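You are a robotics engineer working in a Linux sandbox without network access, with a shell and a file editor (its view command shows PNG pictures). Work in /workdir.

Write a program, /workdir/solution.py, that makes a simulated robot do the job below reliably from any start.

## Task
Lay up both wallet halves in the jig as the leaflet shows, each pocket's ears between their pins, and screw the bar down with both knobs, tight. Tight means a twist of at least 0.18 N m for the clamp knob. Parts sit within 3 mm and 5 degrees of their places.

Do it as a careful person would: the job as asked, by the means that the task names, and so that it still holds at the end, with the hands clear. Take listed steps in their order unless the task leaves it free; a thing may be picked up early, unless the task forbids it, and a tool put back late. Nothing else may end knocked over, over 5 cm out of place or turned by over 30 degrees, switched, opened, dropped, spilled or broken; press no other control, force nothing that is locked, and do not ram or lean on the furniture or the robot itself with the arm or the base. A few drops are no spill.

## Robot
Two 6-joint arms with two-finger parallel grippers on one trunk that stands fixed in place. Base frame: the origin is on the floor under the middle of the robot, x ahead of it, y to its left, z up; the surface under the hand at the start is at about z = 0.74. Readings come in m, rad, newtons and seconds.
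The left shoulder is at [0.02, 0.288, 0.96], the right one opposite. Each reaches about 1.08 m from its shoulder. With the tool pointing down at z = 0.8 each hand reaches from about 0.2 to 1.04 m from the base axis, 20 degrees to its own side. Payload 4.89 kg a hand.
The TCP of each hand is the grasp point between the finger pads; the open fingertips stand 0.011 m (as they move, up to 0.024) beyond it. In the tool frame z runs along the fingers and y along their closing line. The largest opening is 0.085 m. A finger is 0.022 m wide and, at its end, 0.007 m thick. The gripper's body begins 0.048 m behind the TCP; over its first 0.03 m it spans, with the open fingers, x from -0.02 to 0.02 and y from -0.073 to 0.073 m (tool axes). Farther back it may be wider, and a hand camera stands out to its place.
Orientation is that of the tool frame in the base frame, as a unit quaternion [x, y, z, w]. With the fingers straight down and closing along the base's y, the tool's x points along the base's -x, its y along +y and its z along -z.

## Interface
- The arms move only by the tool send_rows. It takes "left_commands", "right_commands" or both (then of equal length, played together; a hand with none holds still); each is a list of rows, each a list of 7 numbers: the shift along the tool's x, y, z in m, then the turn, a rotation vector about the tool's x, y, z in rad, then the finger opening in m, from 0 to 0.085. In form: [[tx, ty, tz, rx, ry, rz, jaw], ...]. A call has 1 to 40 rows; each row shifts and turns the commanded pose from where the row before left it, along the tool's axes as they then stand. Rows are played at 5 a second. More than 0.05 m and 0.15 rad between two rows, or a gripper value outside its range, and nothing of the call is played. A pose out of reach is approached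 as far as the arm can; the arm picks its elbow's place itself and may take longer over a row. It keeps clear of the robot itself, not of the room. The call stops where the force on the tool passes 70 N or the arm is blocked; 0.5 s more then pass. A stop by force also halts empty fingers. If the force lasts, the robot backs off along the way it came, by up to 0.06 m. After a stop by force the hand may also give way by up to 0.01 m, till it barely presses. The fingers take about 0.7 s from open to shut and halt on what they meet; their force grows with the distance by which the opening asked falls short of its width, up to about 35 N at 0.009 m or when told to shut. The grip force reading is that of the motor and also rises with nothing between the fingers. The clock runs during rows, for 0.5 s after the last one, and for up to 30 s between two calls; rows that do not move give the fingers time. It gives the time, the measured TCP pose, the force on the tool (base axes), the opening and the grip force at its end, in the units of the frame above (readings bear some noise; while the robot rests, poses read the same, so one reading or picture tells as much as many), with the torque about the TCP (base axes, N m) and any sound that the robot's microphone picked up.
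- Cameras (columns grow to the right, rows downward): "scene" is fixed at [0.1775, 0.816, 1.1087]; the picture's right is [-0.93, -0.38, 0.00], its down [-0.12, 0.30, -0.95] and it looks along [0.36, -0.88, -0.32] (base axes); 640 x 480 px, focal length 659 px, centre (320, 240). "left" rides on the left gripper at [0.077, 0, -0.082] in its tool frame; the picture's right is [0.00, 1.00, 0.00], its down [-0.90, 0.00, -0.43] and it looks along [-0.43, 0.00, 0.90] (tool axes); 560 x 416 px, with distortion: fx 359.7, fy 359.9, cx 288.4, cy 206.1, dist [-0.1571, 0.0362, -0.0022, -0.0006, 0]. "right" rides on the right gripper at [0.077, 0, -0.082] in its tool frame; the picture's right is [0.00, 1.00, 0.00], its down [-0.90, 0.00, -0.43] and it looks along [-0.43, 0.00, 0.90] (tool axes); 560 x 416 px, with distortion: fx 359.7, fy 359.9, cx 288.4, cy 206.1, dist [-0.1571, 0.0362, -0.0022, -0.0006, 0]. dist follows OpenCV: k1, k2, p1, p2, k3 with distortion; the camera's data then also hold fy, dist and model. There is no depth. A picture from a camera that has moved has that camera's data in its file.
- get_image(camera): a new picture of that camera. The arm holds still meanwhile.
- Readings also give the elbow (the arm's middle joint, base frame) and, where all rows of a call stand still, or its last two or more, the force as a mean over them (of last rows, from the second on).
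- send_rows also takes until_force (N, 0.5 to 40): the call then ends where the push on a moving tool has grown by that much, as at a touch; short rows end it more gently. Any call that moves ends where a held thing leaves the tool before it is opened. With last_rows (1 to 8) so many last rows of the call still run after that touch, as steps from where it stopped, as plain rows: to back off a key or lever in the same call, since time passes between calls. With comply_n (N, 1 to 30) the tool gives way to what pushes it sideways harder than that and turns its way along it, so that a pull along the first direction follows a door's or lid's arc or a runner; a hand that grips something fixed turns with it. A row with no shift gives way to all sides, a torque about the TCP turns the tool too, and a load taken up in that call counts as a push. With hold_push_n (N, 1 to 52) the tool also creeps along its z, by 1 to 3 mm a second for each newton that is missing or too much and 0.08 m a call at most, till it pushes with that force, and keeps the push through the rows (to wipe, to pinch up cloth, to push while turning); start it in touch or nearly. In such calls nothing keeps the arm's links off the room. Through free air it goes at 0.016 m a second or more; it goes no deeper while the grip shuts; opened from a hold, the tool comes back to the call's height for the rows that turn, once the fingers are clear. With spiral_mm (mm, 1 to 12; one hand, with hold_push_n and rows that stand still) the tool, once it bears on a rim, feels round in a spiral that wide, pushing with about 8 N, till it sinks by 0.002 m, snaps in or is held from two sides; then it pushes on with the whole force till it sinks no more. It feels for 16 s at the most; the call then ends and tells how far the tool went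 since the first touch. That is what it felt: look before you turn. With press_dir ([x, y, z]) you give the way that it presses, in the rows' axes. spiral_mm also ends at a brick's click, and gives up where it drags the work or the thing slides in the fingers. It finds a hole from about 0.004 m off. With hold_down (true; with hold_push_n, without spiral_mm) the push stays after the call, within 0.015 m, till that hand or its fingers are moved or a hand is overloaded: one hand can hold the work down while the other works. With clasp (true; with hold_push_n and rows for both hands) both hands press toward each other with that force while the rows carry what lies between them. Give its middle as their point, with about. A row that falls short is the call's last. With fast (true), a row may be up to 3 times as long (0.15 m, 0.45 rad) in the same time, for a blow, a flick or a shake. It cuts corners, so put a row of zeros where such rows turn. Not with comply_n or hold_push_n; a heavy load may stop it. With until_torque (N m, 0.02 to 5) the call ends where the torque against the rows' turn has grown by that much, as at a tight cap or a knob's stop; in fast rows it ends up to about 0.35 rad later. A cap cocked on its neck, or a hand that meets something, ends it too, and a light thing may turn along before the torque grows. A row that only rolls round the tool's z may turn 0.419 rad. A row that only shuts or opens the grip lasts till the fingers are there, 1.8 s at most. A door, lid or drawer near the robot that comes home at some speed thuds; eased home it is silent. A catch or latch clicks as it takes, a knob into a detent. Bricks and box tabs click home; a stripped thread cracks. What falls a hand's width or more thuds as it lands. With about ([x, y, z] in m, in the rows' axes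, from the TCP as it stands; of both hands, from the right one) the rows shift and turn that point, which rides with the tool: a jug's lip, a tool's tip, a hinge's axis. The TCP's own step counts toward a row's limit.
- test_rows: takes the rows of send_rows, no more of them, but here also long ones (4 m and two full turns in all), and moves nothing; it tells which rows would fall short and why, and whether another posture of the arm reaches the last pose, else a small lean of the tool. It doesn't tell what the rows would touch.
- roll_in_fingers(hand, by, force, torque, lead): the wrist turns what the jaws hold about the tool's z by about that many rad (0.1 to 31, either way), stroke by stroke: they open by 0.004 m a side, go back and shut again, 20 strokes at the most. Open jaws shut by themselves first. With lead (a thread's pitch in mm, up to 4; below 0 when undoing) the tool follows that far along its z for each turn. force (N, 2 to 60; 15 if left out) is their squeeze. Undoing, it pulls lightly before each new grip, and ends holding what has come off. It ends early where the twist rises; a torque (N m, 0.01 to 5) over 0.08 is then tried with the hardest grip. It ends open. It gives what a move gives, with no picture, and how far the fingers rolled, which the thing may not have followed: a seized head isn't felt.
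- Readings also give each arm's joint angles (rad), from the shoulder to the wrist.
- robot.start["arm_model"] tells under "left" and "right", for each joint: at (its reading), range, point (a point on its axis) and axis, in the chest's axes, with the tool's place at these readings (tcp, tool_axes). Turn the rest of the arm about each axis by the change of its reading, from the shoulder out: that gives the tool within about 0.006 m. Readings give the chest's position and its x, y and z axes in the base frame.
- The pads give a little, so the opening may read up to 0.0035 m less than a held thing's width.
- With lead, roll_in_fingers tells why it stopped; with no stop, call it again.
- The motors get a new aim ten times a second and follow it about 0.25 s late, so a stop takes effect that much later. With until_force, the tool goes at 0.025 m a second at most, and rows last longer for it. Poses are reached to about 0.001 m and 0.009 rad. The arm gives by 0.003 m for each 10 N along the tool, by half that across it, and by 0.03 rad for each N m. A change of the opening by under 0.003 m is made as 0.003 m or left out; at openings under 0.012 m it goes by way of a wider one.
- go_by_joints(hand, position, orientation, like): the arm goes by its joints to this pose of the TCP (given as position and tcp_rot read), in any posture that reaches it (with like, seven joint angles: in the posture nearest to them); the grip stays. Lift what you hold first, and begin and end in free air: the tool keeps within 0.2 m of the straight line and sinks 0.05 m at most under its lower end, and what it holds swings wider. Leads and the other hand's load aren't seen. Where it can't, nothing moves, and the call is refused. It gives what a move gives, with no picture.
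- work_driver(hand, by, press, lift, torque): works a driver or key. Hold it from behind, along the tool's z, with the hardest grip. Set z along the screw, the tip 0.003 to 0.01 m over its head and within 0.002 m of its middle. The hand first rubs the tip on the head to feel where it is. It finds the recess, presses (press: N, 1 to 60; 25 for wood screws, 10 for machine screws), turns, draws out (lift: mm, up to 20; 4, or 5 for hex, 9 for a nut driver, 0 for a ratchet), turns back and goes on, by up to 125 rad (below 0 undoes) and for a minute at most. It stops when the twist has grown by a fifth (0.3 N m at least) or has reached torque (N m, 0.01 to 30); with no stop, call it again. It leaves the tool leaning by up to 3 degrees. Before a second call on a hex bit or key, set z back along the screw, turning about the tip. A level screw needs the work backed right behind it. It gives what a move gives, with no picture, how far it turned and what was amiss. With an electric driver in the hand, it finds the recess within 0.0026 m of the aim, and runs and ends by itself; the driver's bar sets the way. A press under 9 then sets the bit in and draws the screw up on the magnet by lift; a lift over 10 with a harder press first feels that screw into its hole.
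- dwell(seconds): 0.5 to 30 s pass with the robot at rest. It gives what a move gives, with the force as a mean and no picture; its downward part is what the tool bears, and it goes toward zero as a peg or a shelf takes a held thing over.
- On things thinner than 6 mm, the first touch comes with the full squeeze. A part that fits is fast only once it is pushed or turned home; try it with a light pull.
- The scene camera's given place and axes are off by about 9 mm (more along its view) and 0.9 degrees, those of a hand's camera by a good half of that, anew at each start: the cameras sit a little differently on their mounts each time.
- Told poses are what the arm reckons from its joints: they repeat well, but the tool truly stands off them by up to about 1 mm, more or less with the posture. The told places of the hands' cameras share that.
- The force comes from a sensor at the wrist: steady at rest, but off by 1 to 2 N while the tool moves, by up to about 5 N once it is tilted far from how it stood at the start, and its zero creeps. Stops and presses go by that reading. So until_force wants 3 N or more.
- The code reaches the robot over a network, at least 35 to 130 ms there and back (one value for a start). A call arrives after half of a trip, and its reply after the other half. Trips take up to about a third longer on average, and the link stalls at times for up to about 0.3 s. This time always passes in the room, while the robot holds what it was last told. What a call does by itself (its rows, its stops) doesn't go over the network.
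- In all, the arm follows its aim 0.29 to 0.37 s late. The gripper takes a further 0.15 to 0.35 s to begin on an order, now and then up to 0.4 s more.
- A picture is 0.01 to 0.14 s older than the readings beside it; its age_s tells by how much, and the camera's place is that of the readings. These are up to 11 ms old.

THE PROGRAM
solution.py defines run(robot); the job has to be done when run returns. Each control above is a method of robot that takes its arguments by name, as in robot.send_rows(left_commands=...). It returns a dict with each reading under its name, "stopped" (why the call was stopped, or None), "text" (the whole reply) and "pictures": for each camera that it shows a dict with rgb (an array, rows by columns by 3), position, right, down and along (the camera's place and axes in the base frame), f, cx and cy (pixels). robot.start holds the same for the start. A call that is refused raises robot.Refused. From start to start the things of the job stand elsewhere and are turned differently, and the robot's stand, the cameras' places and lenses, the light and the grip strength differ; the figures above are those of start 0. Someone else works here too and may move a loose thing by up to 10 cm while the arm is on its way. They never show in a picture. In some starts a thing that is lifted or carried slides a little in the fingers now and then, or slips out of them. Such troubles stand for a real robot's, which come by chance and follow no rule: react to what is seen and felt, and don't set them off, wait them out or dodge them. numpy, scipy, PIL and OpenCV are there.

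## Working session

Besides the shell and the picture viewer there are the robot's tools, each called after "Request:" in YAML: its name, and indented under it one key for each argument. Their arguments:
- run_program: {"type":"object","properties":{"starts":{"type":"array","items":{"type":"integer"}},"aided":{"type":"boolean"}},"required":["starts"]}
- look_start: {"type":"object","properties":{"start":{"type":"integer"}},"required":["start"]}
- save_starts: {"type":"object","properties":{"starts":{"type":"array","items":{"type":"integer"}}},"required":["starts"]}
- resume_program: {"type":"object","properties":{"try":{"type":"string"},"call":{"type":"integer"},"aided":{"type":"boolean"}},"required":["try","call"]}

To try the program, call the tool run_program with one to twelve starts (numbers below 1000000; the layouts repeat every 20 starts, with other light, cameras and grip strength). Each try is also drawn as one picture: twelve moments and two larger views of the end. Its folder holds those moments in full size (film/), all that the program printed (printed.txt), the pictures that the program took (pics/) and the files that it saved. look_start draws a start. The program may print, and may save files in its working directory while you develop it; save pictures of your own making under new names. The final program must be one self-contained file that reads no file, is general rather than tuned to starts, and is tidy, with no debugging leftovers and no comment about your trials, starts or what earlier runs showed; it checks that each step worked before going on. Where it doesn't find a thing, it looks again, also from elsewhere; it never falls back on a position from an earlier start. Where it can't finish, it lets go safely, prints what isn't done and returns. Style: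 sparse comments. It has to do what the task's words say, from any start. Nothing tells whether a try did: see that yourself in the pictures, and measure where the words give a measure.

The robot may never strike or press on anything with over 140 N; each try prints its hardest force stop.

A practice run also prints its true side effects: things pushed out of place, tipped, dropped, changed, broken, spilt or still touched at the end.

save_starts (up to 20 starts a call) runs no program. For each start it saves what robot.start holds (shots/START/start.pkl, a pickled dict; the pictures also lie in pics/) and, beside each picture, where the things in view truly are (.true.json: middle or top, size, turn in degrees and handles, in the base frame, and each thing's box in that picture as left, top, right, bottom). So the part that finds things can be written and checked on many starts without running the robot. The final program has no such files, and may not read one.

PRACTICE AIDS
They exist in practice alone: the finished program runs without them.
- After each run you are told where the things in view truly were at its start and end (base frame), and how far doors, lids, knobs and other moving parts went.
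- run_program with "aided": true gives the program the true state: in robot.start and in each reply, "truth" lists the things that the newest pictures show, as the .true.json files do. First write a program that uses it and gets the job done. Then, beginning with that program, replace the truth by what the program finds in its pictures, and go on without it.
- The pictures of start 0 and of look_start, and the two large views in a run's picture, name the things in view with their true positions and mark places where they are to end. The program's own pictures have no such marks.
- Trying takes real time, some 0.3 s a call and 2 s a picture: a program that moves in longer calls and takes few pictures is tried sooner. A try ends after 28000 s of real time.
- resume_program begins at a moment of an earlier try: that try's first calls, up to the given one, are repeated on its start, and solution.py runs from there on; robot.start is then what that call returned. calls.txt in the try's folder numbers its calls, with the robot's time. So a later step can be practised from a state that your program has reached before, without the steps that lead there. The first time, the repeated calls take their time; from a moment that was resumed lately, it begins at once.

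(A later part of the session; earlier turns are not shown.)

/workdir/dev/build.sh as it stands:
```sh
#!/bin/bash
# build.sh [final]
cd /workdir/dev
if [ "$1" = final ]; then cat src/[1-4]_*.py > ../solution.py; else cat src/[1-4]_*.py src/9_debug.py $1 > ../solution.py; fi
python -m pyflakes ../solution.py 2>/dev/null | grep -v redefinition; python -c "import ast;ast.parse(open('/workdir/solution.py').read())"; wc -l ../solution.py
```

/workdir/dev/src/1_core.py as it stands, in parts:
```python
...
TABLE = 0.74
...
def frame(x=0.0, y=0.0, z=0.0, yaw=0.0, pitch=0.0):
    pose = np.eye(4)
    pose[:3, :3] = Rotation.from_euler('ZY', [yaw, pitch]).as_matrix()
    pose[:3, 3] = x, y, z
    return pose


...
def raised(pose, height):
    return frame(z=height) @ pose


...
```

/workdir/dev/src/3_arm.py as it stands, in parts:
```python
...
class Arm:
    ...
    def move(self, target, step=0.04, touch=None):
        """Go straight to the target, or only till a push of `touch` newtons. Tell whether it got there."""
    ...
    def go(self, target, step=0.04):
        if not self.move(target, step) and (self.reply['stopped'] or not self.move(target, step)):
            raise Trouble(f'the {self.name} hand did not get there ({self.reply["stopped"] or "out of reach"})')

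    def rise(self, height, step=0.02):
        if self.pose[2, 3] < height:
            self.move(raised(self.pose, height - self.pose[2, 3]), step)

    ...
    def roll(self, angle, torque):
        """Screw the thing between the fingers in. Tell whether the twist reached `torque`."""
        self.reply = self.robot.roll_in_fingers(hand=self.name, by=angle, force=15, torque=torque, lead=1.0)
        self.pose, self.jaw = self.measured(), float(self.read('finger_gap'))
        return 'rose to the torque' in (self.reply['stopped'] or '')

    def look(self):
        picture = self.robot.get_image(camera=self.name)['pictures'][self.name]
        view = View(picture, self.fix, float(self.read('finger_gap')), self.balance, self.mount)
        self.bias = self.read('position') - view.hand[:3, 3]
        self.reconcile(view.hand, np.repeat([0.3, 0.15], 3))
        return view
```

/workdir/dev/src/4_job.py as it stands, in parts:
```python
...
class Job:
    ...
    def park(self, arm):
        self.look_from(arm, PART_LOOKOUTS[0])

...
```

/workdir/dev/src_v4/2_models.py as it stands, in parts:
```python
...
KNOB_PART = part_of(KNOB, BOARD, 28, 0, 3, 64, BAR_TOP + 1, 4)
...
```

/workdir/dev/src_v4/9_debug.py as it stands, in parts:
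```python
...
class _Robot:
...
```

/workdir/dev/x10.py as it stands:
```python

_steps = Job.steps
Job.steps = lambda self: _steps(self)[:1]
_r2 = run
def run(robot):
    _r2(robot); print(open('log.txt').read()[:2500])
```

Request:
run_program:
  starts: [212,213,214,215,216,217,218,219,227,229]

```text
start 212: the program ran to its end; ended at 980 s after 340 calls; force stops 0; side effects: none; picture: runs/041_start212/film.png
truly, at the start (base frame, m): wallet jig middle [0.625, 0.02, 0.77], turned -90.0 degrees; black lining middle [0.614, 0.43, 0.759], turned -93.0 degrees; tan skived pocket middle [0.475, 0.335, 0.759], turned -93.0 degrees; natural skived pocket middle [0.47, 0.233, 0.759], turned -93.0 degrees; tan skived pocket middle [0.48, 0.437, 0.759], turned -93.0 degrees; red tooled pocket middle [0.589, 0.329, 0.759], turned -93.0 degrees; black lining middle [0.621, -0.39, 0.759], turned -91.0 degrees; tan skived pocket middle [0.487, -0.388, 0.759], turned -91.0 degrees; natural skived pocket middle [0.489, -0.184, 0.759], turned -91.0 degrees; tan skived pocket middle [0.488, -0.286, 0.759], turned -91.0 degrees; red tooled pocket middle [0.602, -0.287, 0.759], turned -91.0 degrees; clamp bar middle [0.728, -0.289, 0.757], turned -91.0 degrees; clamp knob middle [0.584, 0.227, 0.757], turned -93.0 degrees; clamp knob middle [0.603, -0.185, 0.757], turned -91.0 degrees; parts board middle [0.577, 0.33, 0.749], turned -93.0 degrees; parts board middle [0.59, -0.287, 0.749], turned -91.0 degrees
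truly, at the end (base frame, m): wallet jig middle [0.624, 0.02, 0.77], turned -90.0 degrees; black lining middle [0.626, 0.076, 0.768], turned -90.0 degrees; tan skived pocket middle [0.635, 0.077, 0.769], turned -90.0 degrees; natural skived pocket middle [0.622, 0.076, 0.771], turned -90.0 degrees; tan skived pocket middle [0.607, 0.077, 0.773], turned -90.0 degrees; red tooled pocket middle [0.597, 0.076, 0.774], turned -90.0 degrees; black lining middle [0.626, -0.036, 0.768], turned -90.0 degrees; tan skived pocket middle [0.635, -0.036, 0.769], turned -90.0 degrees; natural skived pocket middle [0.621, -0.036, 0.771], turned -90.0 degrees; tan skived pocket middle [0.607, -0.036, 0.773], turned -90.0 degrees; red tooled pocket middle [0.597, -0.035, 0.774], turned -90.0 degrees; clamp bar middle [0.603, 0.021, 0.783], turned -90.0 degrees; clamp knob middle [0.602, 0.13, 0.799], turned -120.0 degrees; clamp knob middle [0.602, -0.09, 0.799], turned -123.0 degrees; parts board middle [0.577, 0.33, 0.749], turned -93.0 degrees; parts board middle [0.59, -0.287, 0.749], turned -91.0 degrees

start 213: the program ran to its end; ended at 952 s after 340 calls; force stops 0; side effects: none; picture: runs/041_start213/film.png
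truly, at the start (base frame, m): wallet jig middle [0.575, 0.02, 0.77], turned -90.0 degrees; black lining middle [0.566, 0.419, 0.759], turned -90.0 degrees; tan skived pocket middle [0.432, 0.317, 0.759], turned -90.0 degrees; natural skived pocket middle [0.431, 0.215, 0.759], turned -90.0 degrees; tan skived pocket middle [0.432, 0.419, 0.759], turned -90.0 degrees; red tooled pocket middle [0.546, 0.317, 0.759], turned -90.0 degrees; black lining middle [0.578, -0.392, 0.759], turned -91.0 degrees; tan skived pocket middle [0.444, -0.39, 0.759], turned -91.0 degrees; natural skived pocket middle [0.447, -0.186, 0.759], turned -91.0 degrees; tan skived pocket middle [0.446, -0.288, 0.759], turned -91.0 degrees; red tooled pocket middle [0.56, -0.289, 0.759], turned -91.0 degrees; clamp bar middle [0.686, -0.291, 0.757], turned -91.0 degrees; clamp knob middle [0.545, 0.215, 0.757], turned -90.0 degrees; clamp knob middle [0.561, -0.187, 0.757], turned -91.0 degrees; parts board middle [0.534, 0.317, 0.749], turned -90.0 degrees; parts board middle [0.548, -0.289, 0.749], turned -91.0 degrees
truly, at the end (base frame, m): wallet jig middle [0.574, 0.021, 0.77], turned -90.0 degrees; black lining middle [0.575, 0.077, 0.768], turned -90.0 degrees; tan skived pocket middle [0.557, 0.075, 0.773], turned -89.0 degrees; natural skived pocket middle [0.57, 0.076, 0.771], turned -89.0 degrees; tan skived pocket middle [0.584, 0.075, 0.769], turned -89.0 degrees; red tooled pocket middle [0.546, 0.076, 0.774], turned -89.0 degrees; black lining middle [0.576, -0.035, 0.768], turned -90.0 degrees; tan skived pocket middle [0.557, -0.036, 0.773], turned -90.0 degrees; natural skived pocket middle [0.571, -0.035, 0.771], turned -90.0 degrees; tan skived pocket middle [0.585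, -0.035, 0.769], turned -90.0 degrees; red tooled pocket middle [0.547, -0.036, 0.774], turned -90.0 degrees; clamp bar middle [0.552, 0.02, 0.783], turned -90.0 degrees; clamp knob middle [0.551, 0.131, 0.799], turned -120.0 degrees; clamp knob middle [0.552, -0.089, 0.799], turned -123.0 degrees; parts board middle [0.534, 0.317, 0.749], turned -90.0 degrees; parts board middle [0.548, -0.289, 0.749], turned -91.0 degrees

start 214: the program ran to its end; ended at 978 s after 340 calls; force stops 0; side effects: none; picture: runs/041_start214/film.png
truly, at the start (base frame, m): wallet jig middle [0.525, 0.02, 0.77], turned -90.0 degrees; black lining middle [0.52, 0.423, 0.759], turned -90.0 degrees; tan skived pocket middle [0.386, 0.321, 0.759], turned -90.0 degrees; natural skived pocket middle [0.386, 0.219, 0.759], turned -90.0 degrees; tan skived pocket middle [0.386, 0.423, 0.759], turned -90.0 degrees; red tooled pocket middle [0.5, 0.321, 0.759], turned -90.0 degrees; black lining middle [0.532, -0.387, 0.759], turned -90.0 degrees; tan skived pocket middle [0.398, -0.387, 0.759], turned -90.0 degrees; natural skived pocket middle [0.398, -0.183, 0.759], turned -90.0 degrees; tan skived pocket middle [0.398, -0.285, 0.759], turned -90.0 degrees; red tooled pocket middle [0.512, -0.285, 0.759], turned -90.0 degrees; clamp bar middle [0.638, -0.285, 0.757], turned -90.0 degrees; clamp knob middle [0.5, 0.219, 0.757], turned -90.0 degrees; clamp knob middle [0.512, -0.183, 0.757], turned -90.0 degrees; parts board middle [0.488, 0.321, 0.749], turned -90.0 degrees; parts board middle [0.5, -0.285, 0.749], turned -90.0 degrees
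truly, at the end (base frame, m): wallet jig middle [0.524, 0.021, 0.77], turned -90.0 degrees; black lining middle [0.526, 0.077, 0.768], turned -90.0 degrees; tan skived pocket middle [0.508, 0.077, 0.773], turned -90.0 degrees; natural skived pocket middle [0.522, 0.077, 0.771], turned -90.0 degrees; tan skived pocket middle [0.536, 0.077, 0.769], turned -90.0 degrees; red tooled pocket middle [0.498, 0.077, 0.774], turned -90.0 degrees; black lining middle [0.526, -0.035, 0.768], turned -90.0 degrees; tan skived pocket middle [0.507, -0.036, 0.773], turned -89.0 degrees; natural skived pocket middle [0.521, -0.036, 0.771], turned -89.0 degrees; tan skived pocket middle [0.535, -0.036, 0.769], turned -90.0 degrees; red tooled pocket middle [0.497, -0.035, 0.774], turned -90.0 degrees; clamp bar middle [0.502, 0.021, 0.783], turned -90.0 degrees; clamp knob middle [0.502, 0.131, 0.799], turned -116.0 degrees; clamp knob middle [0.502, -0.089, 0.799], turned -118.0 degrees; parts board middle [0.488, 0.321, 0.749], turned -90.0 degrees; parts board middle [0.5, -0.285, 0.749], turned -90.0 degrees

start 215: the program ran to its end; ended at 963 s after 342 calls; force stops 0; side effects: none; picture: runs/041_start215/film.png
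truly, at the start (base frame, m): wallet jig middle [0.625, 0.02, 0.77], turned -90.0 degrees; black lining middle [0.628, 0.431, 0.759], turned -94.0 degrees; tan skived pocket middle [0.487, 0.339, 0.759], turned -94.0 degrees; natural skived pocket middle [0.479, 0.238, 0.759], turned -94.0 degrees; tan skived pocket middle [0.494, 0.441, 0.759], turned -94.0 degrees; red tooled pocket middle [0.6, 0.331, 0.759], turned -94.0 degrees; black lining middle [0.61, -0.406, 0.759], turned -91.0 degrees; tan skived pocket middle [0.476, -0.403, 0.759], turned -91.0 degrees; natural skived pocket middle [0.481, -0.199, 0.759], turned -91.0 degrees; tan skived pocket middle [0.478, -0.301, 0.759], turned -91.0 degrees; red tooled pocket middle [0.592, -0.303, 0.759], turned -91.0 degrees; clamp bar middle [0.718, -0.306, 0.757], turned -91.0 degrees; clamp knob middle [0.593, 0.229, 0.757], turned -94.0 degrees; clamp knob middle [0.595, -0.201, 0.757], turned -91.0 degrees; parts board middle [0.58, -0.303, 0.749], turned -91.0 degrees; parts board middle [0.589, 0.332, 0.749], turned -94.0 degrees
truly, at the end (base frame, m): wallet jig middle [0.624, 0.02, 0.77], turned -90.0 degrees; black lining middle [0.626, 0.076, 0.768], turned -90.0 degrees; tan skived pocket middle [0.607, 0.075, 0.772], turned -90.0 degrees; natural skived pocket middle [0.621, 0.075, 0.771], turned -90.0 degrees; tan skived pocket middle [0.635, 0.075, 0.769], turned -90.0 degrees; red tooled pocket middle [0.597, 0.076, 0.774], turned -90.0 degrees; black lining middle [0.626, -0.035, 0.768], turned -90.0 degrees; tan skived pocket middle [0.607, -0.037, 0.773], turned -89.0 degrees; natural skived pocket middle [0.621, -0.037, 0.771], turned -90.0 degrees; tan skived pocket middle [0.634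, -0.037, 0.769], turned -90.0 degrees; red tooled pocket middle [0.597, -0.036, 0.774], turned -90.0 degrees; clamp bar middle [0.602, 0.02, 0.783], turned -90.0 degrees; clamp knob middle [0.602, 0.13, 0.799], turned -121.0 degrees; clamp knob middle [0.602, -0.09, 0.799], turned -120.0 degrees; parts board middle [0.58, -0.303, 0.749], turned -91.0 degrees; parts board middle [0.589, 0.332, 0.749], turned -94.0 degrees

start 216: the program ran to its end; ended at 990 s after 340 calls; force stops 0; side effects: none; picture: runs/041_start216/film.png
truly, at the start (base frame, m): wallet jig middle [0.575, 0.02, 0.77], turned -90.0 degrees; black lining middle [0.579, 0.444, 0.759], turned -92.0 degrees; tan skived pocket middle [0.441, 0.347, 0.759], turned -92.0 degrees; natural skived pocket middle [0.438, 0.245, 0.759], turned -92.0 degrees; tan skived pocket middle [0.445, 0.449, 0.759], turned -92.0 degrees; red tooled pocket middle [0.555, 0.343, 0.759], turned -92.0 degrees; black lining middle [0.562, -0.411, 0.759], turned -88.0 degrees; tan skived pocket middle [0.428, -0.415, 0.759], turned -88.0 degrees; natural skived pocket middle [0.421, -0.211, 0.759], turned -88.0 degrees; tan skived pocket middle [0.425, -0.313, 0.759], turned -88.0 degrees; red tooled pocket middle [0.539, -0.309, 0.759], turned -88.0 degrees; clamp bar middle [0.665, -0.305, 0.757], turned -88.0 degrees; clamp knob middle [0.552, 0.241, 0.757], turned -92.0 degrees; clamp knob middle [0.535, -0.207, 0.757], turned -88.0 degrees; parts board middle [0.527, -0.31, 0.749], turned -88.0 degrees; parts board middle [0.543, 0.343, 0.749], turned -92.0 degrees
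truly, at the end (base frame, m): wallet jig middle [0.575, 0.02, 0.77], turned -90.0 degrees; black lining middle [0.576, 0.076, 0.768], turned -90.0 degrees; tan skived pocket middle [0.558, 0.077, 0.773], turned -90.0 degrees; natural skived pocket middle [0.572, 0.076, 0.771], turned -90.0 degrees; tan skived pocket middle [0.586, 0.077, 0.769], turned -90.0 degrees; red tooled pocket middle [0.548, 0.076, 0.774], turned -90.0 degrees; black lining middle [0.576, -0.035, 0.768], turned -90.0 degrees; tan skived pocket middle [0.558, -0.037, 0.773], turned -89.0 degrees; natural skived pocket middle [0.571, -0.037, 0.771], turned -90.0 degrees; tan skived pocket middle [0.585, -0.037, 0.769], turned -90.0 degrees; red tooled pocket middle [0.547, -0.036, 0.774], turned -90.0 degrees; clamp bar middle [0.552, 0.02, 0.783], turned -90.0 degrees; clamp knob middle [0.553, 0.131, 0.799], turned -118.0 degrees; clamp knob middle [0.553, -0.089, 0.799], turned -126.0 degrees; parts board middle [0.527, -0.31, 0.749], turned -88.0 degrees; parts board middle [0.543, 0.343, 0.749], turned -92.0 degrees

start 217: the program ran to its end; ended at 970 s after 341 calls; force stops 0; side effects: none; picture: runs/041_start217/film.png
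truly, at the start (base frame, m): wallet jig middle [0.575, -0.03, 0.77], turned -90.0 degrees; black lining middle [0.563, 0.393, 0.759], turned -92.0 degrees; tan skived pocket middle [0.427, 0.295, 0.759], turned -92.0 degrees; natural skived pocket middle [0.424, 0.193, 0.759], turned -92.0 degrees; tan skived pocket middle [0.429, 0.397, 0.759], turned -92.0 degrees; red tooled pocket middle [0.54, 0.292, 0.759], turned -92.0 degrees; black lining middle [0.558, -0.454, 0.759], turned -93.0 degrees; tan skived pocket middle [0.425, -0.446, 0.759], turned -93.0 degrees; natural skived pocket middle [0.437, -0.242, 0.759], turned -93.0 degrees; tan skived pocket middle [0.431, -0.344, 0.759], turned -93.0 degrees; red tooled pocket middle [0.545, -0.351, 0.759], turned -93.0 degrees; clamp bar middle [0.67, -0.359, 0.757], turned -93.0 degrees; clamp knob middle [0.538, 0.19, 0.757], turned -92.0 degrees; clamp knob middle [0.538, -0.241, 0.757], turned -63.0 degrees; parts board middle [0.533, -0.35, 0.749], turned -93.0 degrees; parts board middle [0.529, 0.292, 0.749], turned -92.0 degrees
truly, at the end (base frame, m): wallet jig middle [0.574, -0.029, 0.77], turned -90.0 degrees; black lining middle [0.577, 0.027, 0.768], turned -90.0 degrees; tan skived pocket middle [0.585, 0.026, 0.769], turned -90.0 degrees; natural skived pocket middle [0.571, 0.025, 0.771], turned -90.0 degrees; tan skived pocket middle [0.558, 0.025, 0.772], turned -89.0 degrees; red tooled pocket middle [0.547, 0.026, 0.774], turned -90.0 degrees; black lining middle [0.576, -0.085, 0.768], turned -90.0 degrees; tan skived pocket middle [0.585, -0.087, 0.769], turned -90.0 degrees; natural skived pocket middle [0.571, -0.087, 0.771], turned -89.0 degrees; tan skived pocket middle [0.557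, -0.087, 0.773], turned -89.0 degrees; red tooled pocket middle [0.547, -0.086, 0.774], turned -90.0 degrees; clamp bar middle [0.552, -0.03, 0.783], turned -90.0 degrees; clamp knob middle [0.553, 0.081, 0.799], turned -124.0 degrees; clamp knob middle [0.552, -0.139, 0.799], turned -77.0 degrees; parts board middle [0.533, -0.35, 0.749], turned -93.0 degrees; parts board middle [0.529, 0.292, 0.749], turned -92.0 degrees

start 218: the program ran to its end; ended at 982 s after 353 calls; force stops 0; side effects: none; picture: runs/041_start218/film.png
truly, at the start (base frame, m): wallet jig middle [0.725, 0.02, 0.77], turned -90.0 degrees; black lining middle [0.729, 0.441, 0.759], turned -93.0 degrees; tan skived pocket middle [0.589, 0.347, 0.759], turned -93.0 degrees; natural skived pocket middle [0.584, 0.245, 0.759], turned -93.0 degrees; tan skived pocket middle [0.595, 0.449, 0.759], turned -93.0 degrees; red tooled pocket middle [0.703, 0.34, 0.759], turned -93.0 degrees; black lining middle [0.71, -0.396, 0.759], turned -92.0 degrees; tan skived pocket middle [0.576, -0.39, 0.759], turned -92.0 degrees; natural skived pocket middle [0.585, -0.187, 0.759], turned -92.0 degrees; tan skived pocket middle [0.581, -0.289, 0.759], turned -92.0 degrees; red tooled pocket middle [0.695, -0.293, 0.759], turned -92.0 degrees; clamp bar middle [0.821, -0.299, 0.757], turned -92.0 degrees; clamp knob middle [0.697, 0.239, 0.757], turned -93.0 degrees; clamp knob middle [0.695, -0.179, 0.757], turned -103.0 degrees; parts board middle [0.691, 0.341, 0.749], turned -93.0 degrees; parts board middle [0.683, -0.293, 0.749], turned -92.0 degrees
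truly, at the end (base frame, m): wallet jig middle [0.724, 0.021, 0.77], turned -90.0 degrees; black lining middle [0.726, 0.077, 0.768], turned -90.0 degrees; tan skived pocket middle [0.736, 0.077, 0.769], turned -90.0 degrees; natural skived pocket middle [0.722, 0.077, 0.771], turned -90.0 degrees; tan skived pocket middle [0.708, 0.076, 0.773], turned -90.0 degrees; red tooled pocket middle [0.697, 0.077, 0.774], turned -90.0 degrees; black lining middle [0.726, -0.035, 0.768], turned -90.0 degrees; tan skived pocket middle [0.736, -0.035, 0.769], turned -90.0 degrees; natural skived pocket middle [0.722, -0.035, 0.771], turned -90.0 degrees; tan skived pocket middle [0.707, -0.035, 0.773], turned -90.0 degrees; red tooled pocket middle [0.697, -0.035, 0.774], turned -90.0 degrees; clamp bar middle [0.702, 0.02, 0.783], turned -90.0 degrees; clamp knob middle [0.702, 0.131, 0.799], turned -122.0 degrees; clamp knob middle [0.702, -0.089, 0.799], turned -122.0 degrees; parts board middle [0.683, -0.293, 0.749], turned -92.0 degrees; parts board middle [0.691, 0.341, 0.749], turned -93.0 degrees

start 219: the program ran to its end; ended at 968 s after 340 calls; force stops 0; side effects: none; picture: runs/041_start219/film.png
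truly, at the start (base frame, m): wallet jig middle [0.675, -0.08, 0.77], turned -90.0 degrees; black lining middle [0.675, 0.327, 0.759], turned -89.0 degrees; tan skived pocket middle [0.543, 0.222, 0.759], turned -89.0 degrees; natural skived pocket middle [0.545, 0.12, 0.759], turned -89.0 degrees; tan skived pocket middle [0.541, 0.324, 0.759], turned -89.0 degrees; red tooled pocket middle [0.657, 0.224, 0.759], turned -89.0 degrees; black lining middle [0.665, -0.488, 0.759], turned -89.0 degrees; tan skived pocket middle [0.531, -0.491, 0.759], turned -89.0 degrees; natural skived pocket middle [0.526, -0.287, 0.759], turned -89.0 degrees; tan skived pocket middle [0.528, -0.389, 0.759], turned -89.0 degrees; red tooled pocket middle [0.642, -0.386, 0.759], turned -89.0 degrees; clamp bar middle [0.768, -0.384, 0.757], turned -89.0 degrees; clamp knob middle [0.659, 0.122, 0.757], turned -89.0 degrees; clamp knob middle [0.622, -0.294, 0.757], turned -145.0 degrees; parts board middle [0.645, 0.224, 0.749], turned -89.0 degrees; parts board middle [0.63, -0.387, 0.749], turned -89.0 degrees
truly, at the end (base frame, m): wallet jig middle [0.674, -0.079, 0.77], turned -90.0 degrees; black lining middle [0.676, -0.023, 0.768], turned -90.0 degrees; tan skived pocket middle [0.686, -0.023, 0.769], turned -90.0 degrees; natural skived pocket middle [0.672, -0.024, 0.771], turned -90.0 degrees; tan skived pocket middle [0.658, -0.024, 0.773], turned -90.0 degrees; red tooled pocket middle [0.648, -0.024, 0.774], turned -90.0 degrees; black lining middle [0.676, -0.135, 0.768], turned -90.0 degrees; tan skived pocket middle [0.686, -0.135, 0.769], turned -90.0 degrees; natural skived pocket middle [0.672, -0.135, 0.771], turned -90.0 degrees; tan skived pocket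 middle [0.658, -0.136, 0.773], turned -90.0 degrees; red tooled pocket middle [0.647, -0.135, 0.774], turned -90.0 degrees; clamp bar middle [0.652, -0.079, 0.783], turned -90.0 degrees; clamp knob middle [0.652, 0.031, 0.799], turned -121.0 degrees; clamp knob middle [0.652, -0.189, 0.799], turned -164.0 degrees; parts board middle [0.63, -0.387, 0.749], turned -89.0 degrees; parts board middle [0.645, 0.224, 0.749], turned -89.0 degrees

start 227: the program ran to its end; ended at 1022 s after 345 calls; force stops 0; side effects: none; picture: runs/041_start227/film.png
truly, at the start (base frame, m): wallet jig middle [0.71, -0.084, 0.77], turned 1.0 degrees; black lining middle [0.711, 0.393, 0.759], turned -91.0 degrees; tan skived pocket middle [0.576, 0.293, 0.759], turned -91.0 degrees; natural skived pocket middle [0.575, 0.191, 0.759], turned -91.0 degrees; tan skived pocket middle [0.577, 0.395, 0.759], turned -91.0 degrees; red tooled pocket middle [0.69, 0.292, 0.759], turned -91.0 degrees; black lining middle [0.732, -0.437, 0.759], turned -90.0 degrees; tan skived pocket middle [0.598, -0.437, 0.759], turned -90.0 degrees; natural skived pocket middle [0.598, -0.233, 0.759], turned -90.0 degrees; tan skived pocket middle [0.598, -0.335, 0.759], turned -90.0 degrees; red tooled pocket middle [0.712, -0.335, 0.759], turned -90.0 degrees; clamp bar middle [0.838, -0.335, 0.757], turned -90.0 degrees; clamp knob middle [0.689, 0.19, 0.757], turned -91.0 degrees; clamp knob middle [0.712, -0.233, 0.757], turned -90.0 degrees; parts board middle [0.678, 0.292, 0.749], turned -91.0 degrees; parts board middle [0.7, -0.335, 0.749], turned -90.0 degrees
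truly, at the end (base frame, m): wallet jig middle [0.71, -0.084, 0.77], turned 0.0 degrees; black lining middle [0.653, -0.082, 0.768], turned 0.0 degrees; tan skived pocket middle [0.655, -0.101, 0.772], turned 0.0 degrees; natural skived pocket middle [0.655, -0.087, 0.771], turned 0.0 degrees; tan skived pocket middle [0.655, -0.073, 0.769], turned 0.0 degrees; red tooled pocket middle [0.655, -0.111, 0.774], turned 0.0 degrees; black lining middle [0.766, -0.081, 0.768], turned 0.0 degrees; tan skived pocket middle [0.767, -0.101, 0.773], turned 1.0 degrees; natural skived pocket middle [0.767, -0.087, 0.771], turned 1.0 degrees; tan skived pocket middle [0.767, -0.073, 0.769], turned 0.0 degrees; red tooled pocket middle [0.767, -0.111, 0.774], turned 0.0 degrees; clamp bar middle [0.71, -0.106, 0.783], turned -180.0 degrees; clamp knob middle [0.6, -0.106, 0.799], turned -35.0 degrees; clamp knob middle [0.82, -0.105, 0.799], turned -33.0 degrees; parts board middle [0.678, 0.292, 0.749], turned -91.0 degrees; parts board middle [0.7, -0.335, 0.749], turned -90.0 degrees

start 229: the program ran to its end; ended at 1023 s after 351 calls; force stops 0; side effects: none; picture: runs/041_start229/film.png
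truly, at the start (base frame, m): wallet jig middle [0.556, -0.114, 0.77], turned 6.0 degrees; black lining middle [0.579, 0.342, 0.759], turned -93.0 degrees; tan skived pocket middle [0.439, 0.248, 0.759], turned -93.0 degrees; natural skived pocket middle [0.433, 0.146, 0.759], turned -93.0 degrees; tan skived pocket middle [0.445, 0.35, 0.759], turned -93.0 degrees; red tooled pocket middle [0.553, 0.241, 0.759], turned -93.0 degrees; black lining middle [0.554, -0.509, 0.759], turned -93.0 degrees; tan skived pocket middle [0.421, -0.501, 0.759], turned -93.0 degrees; natural skived pocket middle [0.433, -0.297, 0.759], turned -93.0 degrees; tan skived pocket middle [0.427, -0.399, 0.759], turned -93.0 degrees; red tooled pocket middle [0.54, -0.406, 0.759], turned -93.0 degrees; clamp bar middle [0.666, -0.413, 0.757], turned -93.0 degrees; clamp knob middle [0.547, 0.139, 0.757], turned -93.0 degrees; clamp knob middle [0.552, -0.289, 0.757], turned -27.0 degrees; parts board middle [0.528, -0.405, 0.749], turned -93.0 degrees; wallet leaflet middle [0.826, -0.084, 0.873], turned -92.0 degrees
truly, at the end (base frame, m): wallet jig middle [0.556, -0.114, 0.77], turned 6.0 degrees; black lining middle [0.5, -0.118, 0.768], turned 6.0 degrees; tan skived pocket middle [0.503, -0.137, 0.773], turned 6.0 degrees; natural skived pocket middle [0.501, -0.123, 0.771], turned 6.0 degrees; tan skived pocket middle [0.5, -0.109, 0.769], turned 6.0 degrees; red tooled pocket middle [0.504, -0.146, 0.774], turned 6.0 degrees; black lining middle [0.611, -0.106, 0.768], turned 6.0 degrees; tan skived pocket middle [0.615, -0.125, 0.772], turned 6.0 degrees; natural skived pocket middle [0.613, -0.111, 0.771], turned 6.0 degrees; tan skived pocket middle [0.612, -0.098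, 0.77], turned 6.0 degrees; red tooled pocket middle [0.615, -0.135, 0.774], turned 6.0 degrees; clamp bar middle [0.558, -0.136, 0.783], turned -174.0 degrees; clamp knob middle [0.449, -0.147, 0.799], turned -30.0 degrees; clamp knob middle [0.668, -0.125, 0.799], turned 18.0 degrees; parts board middle [0.528, -0.405, 0.749], turned -93.0 degrees; parts board middle [0.541, 0.242, 0.749], turned -93.0 degrees
```

```bash
cd /workdir; cat runs/041_*/printed.txt | wc -c; python - <<'E'
import glob,itertools,cv2,numpy as np
def pics(r): return sorted(glob.glob(r+'/pics/*.png'))[3:]
def tile(p): return cv2.putText(cv2.resize(cv2.imread(p),(240,178),interpolation=cv2.INTER_AREA),p.split('/')[1][-3:]+' '+p.split('/')[-1][:-4],(4,16),0,.5,(0,255,255),1)
sel=[]
for r in sorted(glob.glob('runs/041_*')):
    g=[list(g) for k,g in itertools.groupby(pics(r),key=lambda x:x.split('_')[-1][0])]
    print(r[-3:],[len(x) for x in g])
    for x,n in zip(g,[6,6]+[7]*9+[14,9,9]):
        if len(x)>n+1: sel+=x[-13:] if n==14 else x
t=[tile(p) for p in sel[:28]]; t+= [t[0]*0]*(-len(t)%7)
cv2.imwrite('/tmp/a.png',np.vstack([np.hstack(t[i:i+7]) for i in range(0,len(t),7)]))
E
tail -1 runs/041_start212/calls.txt
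cat > dev/x11.py <<'E'

def run(robot):
    st = dict(robot.start); rs = {n: robot.get_image(camera=n) for n in ('left', 'right')}
    st['pictures'] = {n: rs[n]['pictures'][n] for n in rs}
    r = _Robot(robot); r.start = st; job = Job(r); job.jig = frame(.624, .02, TABLE)
    for arm, y in zip(job.arms, (.130, -.090)):
        arm.jaw = .044; arm.look()
        hand = frame(.6022, y, .791) @ KNOB_PART.grip
        arm.go(raised(hand, .08)); arm.look(); arm.go(raised(hand, .025), .015); print(arm.move(hand, .003, touch=6))
        for tq in (0.18, 0.25):
            arm.roll(0.6, tq); print(arm.name, tq, [l for l in arm.reply['text'].split('\n') if not l.startswith(('t:', 'left', 'right', 'chest'))])
        arm.rise(arm.pose[2, 3] + .03, .01); job.park(arm)
E
dev/build.sh x11.py
```

```text
0
212 [6, 6, 7, 7, 7, 7, 7, 7, 7, 7, 7, 14, 9, 9]
213 [6, 6, 7, 7, 7, 7, 7, 7, 7, 7, 7, 14, 9, 9]
214 [6, 6, 7, 7, 7, 7, 7, 7, 7, 7, 7, 14, 9, 9]
215 [6, 6, 7, 8, 7, 7, 7, 7, 7, 7, 7, 14, 9, 9]
216 [6, 6, 7, 7, 7, 7, 7, 7, 7, 7, 7, 14, 9, 9]
217 [6, 6, 7, 7, 7, 7, 7, 7, 7, 7, 7, 14, 9, 9]
218 [6, 6, 10, 7, 7, 7, 7, 7, 8, 7, 7, 14, 9, 9]
219 [6, 6, 7, 7, 7, 7, 7, 7, 7, 7, 7, 14, 9, 9]
227 [6, 6, 7, 7, 7, 7, 7, 7, 7, 7, 7, 14, 9, 9]
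229 [6, 6, 7, 8, 7, 8, 7, 7, 7, 7, 7, 15, 9, 9]
340 980.0 s send_rows
1030 ../solution.py
```

View /tmp/a.png

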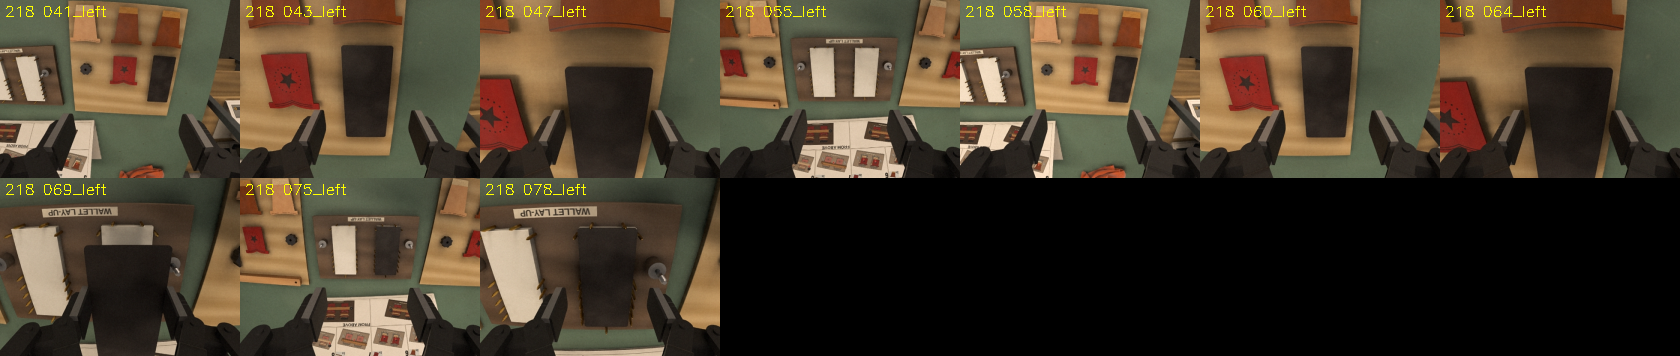

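Request:
resume_program:
  try: "041_start212"
  call: 340
  aided: true

```text
start 212: the program ran to its end; ended at 1064 s after 22 calls; force stops 0; side effects: none; picture: runs/042_start212/film.png
truly, at the start (base frame, m): wallet jig middle [0.625, 0.02, 0.77], turned -90.0 degrees; black lining middle [0.614, 0.43, 0.759], turned -93.0 degrees; tan skived pocket middle [0.475, 0.335, 0.759], turned -93.0 degrees; natural skived pocket middle [0.47, 0.233, 0.759], turned -93.0 degrees; tan skived pocket middle [0.48, 0.437, 0.759], turned -93.0 degrees; red tooled pocket middle [0.589, 0.329, 0.759], turned -93.0 degrees; black lining middle [0.621, -0.39, 0.759], turned -91.0 degrees; tan skived pocket middle [0.487, -0.388, 0.759], turned -91.0 degrees; natural skived pocket middle [0.489, -0.184, 0.759], turned -91.0 degrees; tan skived pocket middle [0.488, -0.286, 0.759], turned -91.0 degrees; red tooled pocket middle [0.602, -0.287, 0.759], turned -91.0 degrees; clamp bar middle [0.728, -0.289, 0.757], turned -91.0 degrees; clamp knob middle [0.584, 0.227, 0.757], turned -93.0 degrees; clamp knob middle [0.603, -0.185, 0.757], turned -91.0 degrees; parts board middle [0.577, 0.33, 0.749], turned -93.0 degrees; parts board middle [0.59, -0.287, 0.749], turned -91.0 degrees
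truly, at the end (base frame, m): wallet jig middle [0.624, 0.02, 0.77], turned -90.0 degrees; black lining middle [0.625, 0.076, 0.768], turned -90.0 degrees; tan skived pocket middle [0.635, 0.077, 0.769], turned -90.0 degrees; natural skived pocket middle [0.621, 0.076, 0.771], turned -90.0 degrees; tan skived pocket middle [0.607, 0.076, 0.773], turned -90.0 degrees; red tooled pocket middle [0.597, 0.076, 0.774], turned -90.0 degrees; black lining middle [0.626, -0.036, 0.768], turned -90.0 degrees; tan skived pocket middle [0.635, -0.036, 0.769], turned -90.0 degrees; natural skived pocket middle [0.621, -0.036, 0.771], turned -90.0 degrees; tan skived pocket middle [0.607, -0.036, 0.773], turned -90.0 degrees; red tooled pocket middle [0.597, -0.036, 0.774], turned -90.0 degrees; clamp bar middle [0.603, 0.02, 0.783], turned -90.0 degrees; clamp knob middle [0.602, 0.13, 0.799], turned -122.0 degrees; clamp knob middle [0.602, -0.09, 0.799], turned -123.0 degrees; parts board middle [0.577, 0.33, 0.749], turned -93.0 degrees; parts board middle [0.59, -0.287, 0.749], turned -91.0 degrees
True
left 0.18 ['fingers rolled: 0.244', 'strokes: 2', 'stopped: the twist at the wrist rose to the torque asked for']
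left 0.25 ['fingers rolled: 0.0', 'strokes: 2', 'stopped: the twist at the wrist rose to the torque asked for']
True
right 0.18 ['fingers rolled: 0.0', 'strokes: 2', 'stopped: the twist at the wrist rose to the torque asked for']
right 0.25 ['fingers rolled: 0.244', 'strokes: 2', 'stopped: the twist at the wrist rose to the torque asked for']
```

```bash
cd /workdir; sed -i 's/read()\[:2500\]/read()[700:3300]/' dev/x10.py; dev/build.sh x10.py
```

```text
1024 ../solution.py
```

Request:
run_program:
  starts: [218]
  aided: true

```text
start 218: the program ran to its end; ended at 237 s after 106 calls; force stops 0; side effects: none; picture: runs/043_start218/film.png
truly, at the start (base frame, m): wallet jig middle [0.725, 0.02, 0.77], turned -90.0 degrees; black lining middle [0.729, 0.441, 0.759], turned -93.0 degrees; tan skived pocket middle [0.589, 0.347, 0.759], turned -93.0 degrees; natural skived pocket middle [0.584, 0.245, 0.759], turned -93.0 degrees; tan skived pocket middle [0.595, 0.449, 0.759], turned -93.0 degrees; red tooled pocket middle [0.703, 0.34, 0.759], turned -93.0 degrees; black lining middle [0.71, -0.396, 0.759], turned -92.0 degrees; tan skived pocket middle [0.576, -0.39, 0.759], turned -92.0 degrees; natural skived pocket middle [0.585, -0.187, 0.759], turned -92.0 degrees; tan skived pocket middle [0.581, -0.289, 0.759], turned -92.0 degrees; red tooled pocket middle [0.695, -0.293, 0.759], turned -92.0 degrees; clamp bar middle [0.821, -0.299, 0.757], turned -92.0 degrees; clamp knob middle [0.697, 0.239, 0.757], turned -93.0 degrees; clamp knob middle [0.695, -0.179, 0.757], turned -103.0 degrees; parts board middle [0.691, 0.341, 0.749], turned -93.0 degrees; parts board middle [0.683, -0.293, 0.749], turned -92.0 degrees
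truly, at the end (base frame, m): wallet jig middle [0.725, 0.02, 0.77], turned -90.0 degrees; black lining middle [0.727, 0.084, 0.775], turned -91.0 degrees; tan skived pocket middle [0.589, 0.347, 0.759], turned -93.0 degrees; natural skived pocket middle [0.584, 0.245, 0.759], turned -93.0 degrees; tan skived pocket middle [0.595, 0.449, 0.759], turned -93.0 degrees; red tooled pocket middle [0.703, 0.34, 0.759], turned -93.0 degrees; black lining middle [0.71, -0.396, 0.759], turned -92.0 degrees; tan skived pocket middle [0.576, -0.39, 0.759], turned -92.0 degrees; natural skived pocket middle [0.585, -0.187, 0.759], turned -92.0 degrees; tan skived pocket middle [0.581, -0.289, 0.759], turned -92.0 degrees; red tooled pocket middle [0.695, -0.293, 0.759], turned -92.0 degrees; clamp bar middle [0.821, -0.299, 0.757], turned -92.0 degrees; clamp knob middle [0.697, 0.239, 0.757], turned -93.0 degrees; clamp knob middle [0.695, -0.179, 0.757], turned -103.0 degrees; parts board middle [0.683, -0.293, 0.749], turned -92.0 degrees; parts board middle [0.691, 0.341, 0.749], turned -93.0 degrees
UE err [-0.6 -0.6 -0.2] yaw -93.0 tilt 0
[36 85s]   fit take (728.3 440.4 758.0|y-3.41 p-0.00 r0.00) q0.99/71 inhand (22.2 0.2 -12.6|y0.14 p0.00 r-0.19)   TRUE err [-0.7 -0.6 -0.2] yaw -93.0 tilt 0
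[39 95s]   ROBOT send_rows ['stopped in row 23 (left hand): the held thing left the tool; the commanded pose is now the measured one'] [0.706, 0.0776, 0.8528] [0.4, 0.8, -0.4] 0.0509
[39 95s] TROUBLE the left hand did not get there (stopped in row 23 (left hand): the held thing left the tool; the commanded pose is now the measured one)
[43 100s] JIG True (724.3 19.3 740.0|y-0.02 p0.00 r0.00) best q0.83   TRUE err [-0.7 -0.7  0. ] yaw -90.0 tilt 0
[45 108s]   fit inspect (725.8 83.3 773.6|y-0.68 p0.06 r11.49) q0.94/109 inhand (21.6 7.5 -60.9|y-0.80 p0.18 r11.28)   TRUE err [-1.2 -0.9 -0.6] yaw -91.0 tilt 13
[45 108s]   jig (723.7 19.5 740.1|y-0.07 p-0.03 r0.06) q0.93/242
[47 110s]   fit inspect (725.7 83.1 774.1|y-0.68 p-0.06 r13.08) q0.91/187 inhand (42.1 -53.2 -85.0|y-0.84 p0.07 r12.90)   TRUE err [-1.3 -1.1 -0.1] yaw -91.0 tilt 13
[47 110s]   jig (723.7 19.5 740.2|y-0.05 p-0.03 r0.04) q0.94/467
[49 114s]   fit inspect (725.7 83.1 774.1|y-0.68 p-0.04 r13.20) q0.89/279 inhand (41.9 67.0 -84.9|y-0.80 p0.08 r13.02)   TRUE err [-1.3 -1.1 -0.1] yaw -91.0 tilt 13
[49 114s]   jig (723.8 19.4 740.1|y-0.06 p-0.05 r-0.01) q0.91/745
[49 114s] INSPECT left lining (array([ -0.1,   7.6,   7. , 230.5,  -1. , -10.9]), np.False_)
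[51 119s]   ROBOT send_rows ["stopped in row 7 (left hand): the force on the tool changed by as much as was asked; the commanded pose now lies on the row's line, as far along as the tool got"] [0.7045, 0.0806, 0.7985] [0.2, -0.8, 1.8] 0.0712
[51 119s] TROUBLE the fingers met something beside the lining
[54 124s] JIG True (724.0 19.4 740.0|y-0.12 p0.00 r0.00) best q0.79   TRUE err [-1.  -0.6  0. ] yaw -90.0 tilt 0
[56 131s]   fit inspect (725.8 83.5 773.4|y-0.66 p0.12 r11.25) q0.94/108 inhand (21.5 7.5 -60.3|y-0.76 p0.37 r11.18)   TRUE err [-1.2 -0.6 -0.8] yaw -91.0 tilt 13
[56 131s]   jig (723.8 19.7 740.0|y-0.05 p-0.04 r0.05) q0.92/238
[58 134s]   fit inspect (725.7 83.3 774.2|y-0.66 p0.05 r13.43) q0.92/187 inhand (41.6 -53.2 -85.0|y-0.77 p0.31 r13.36)   TRUE err [-1.3 -0.9 -0. ] yaw -91.0 tilt 13
[58 134s]   jig (723.9 19.7 740.1|y-0.03 p-0.04 r0.05) q0.95/472
[60 137s]   fit inspect (725.7 83.3 774.2|y-0.65 p0.04 r13.43) q0.92/285 inhand (42.0 67.3 -85.2|y-0.75 p0.27 r13.35)   TRUE err [-1.3 -0.9 -0. ] yaw -91.0 tilt 13
[60 137s]   jig (723.8 19.7
```

```bash
cd /workdir; dev/build.sh final; cmp solution.py dev/final_v1.py && echo same; tail -3 runs/043_start218/log.txt | cut -c1-200; tail -1 runs/043_start218/printed.txt | cut -c1-100; python - <<'E'
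import glob,cv2,numpy as np
f=sorted(glob.glob('runs/043_start218/pics/*_left.png'))[-5:-1]
cv2.imwrite('/tmp/a.png',np.hstack([cv2.imread(x) for x in f[1:]]))
E
```

```text
959 ../solution.py
same
[104 231s]   jig (723.9 19.6 740.0|y-0.03 p0.02 r0.02) q0.90/734
[104 231s] INSPECT left lining (array([ -0.2,   7.6,   7.2, 237.3,  -0.6, -10.1]), np.False_)
[106 237s] END
[60 137s]   jig (723.8 19.7 
```

View /tmp/a.png

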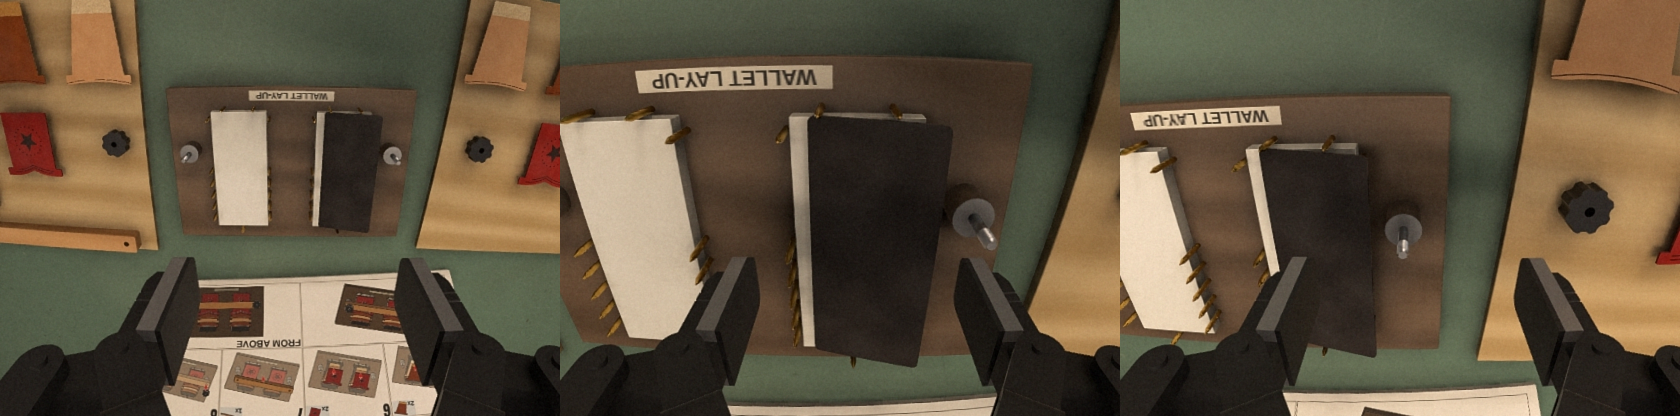

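```bash
cd /workdir && cmp solution.py dev/final_v1.py && echo same && wc -l solution.py && ls && ls dev dev/src
```

```text
same
959 solution.py
dev
pics
runs
shots
solution.py
start0
dev:
all_left.png
all_right.png
all_scene.png
ba.py
bot.txt
build.sh
chk.py
col.py
ds.py
final_v1.py
fix12.npy
fix12.pkl
geo.py
lay.py
lib.py
m.png
m2.png
mk_resume.py
mont.py
o1.py
o1.txt
o2.py
o2.txt
r42.py
slips.py
src
src_v1
src_v2
src_v3
src_v4
t1.py
t10.py
t11.py
t12.py
t13.py
t14.py
t15.py
t16.py
t17.py
t18.py
t19.py
t2.py
t20.py
t3.py
t4.py
t5.py
t6.py
t7.py
t8.py
t9.py
x1.py
x10.py
x11.py
x2.py
x3.py
x4.py
x5.py
x6.py
x7.py
x8.py
x9.py
x9_95.py
x9_97.py

dev/src:
1_core.py
2_models.py
3_arm.py
4_job.py
9_debug.py
```

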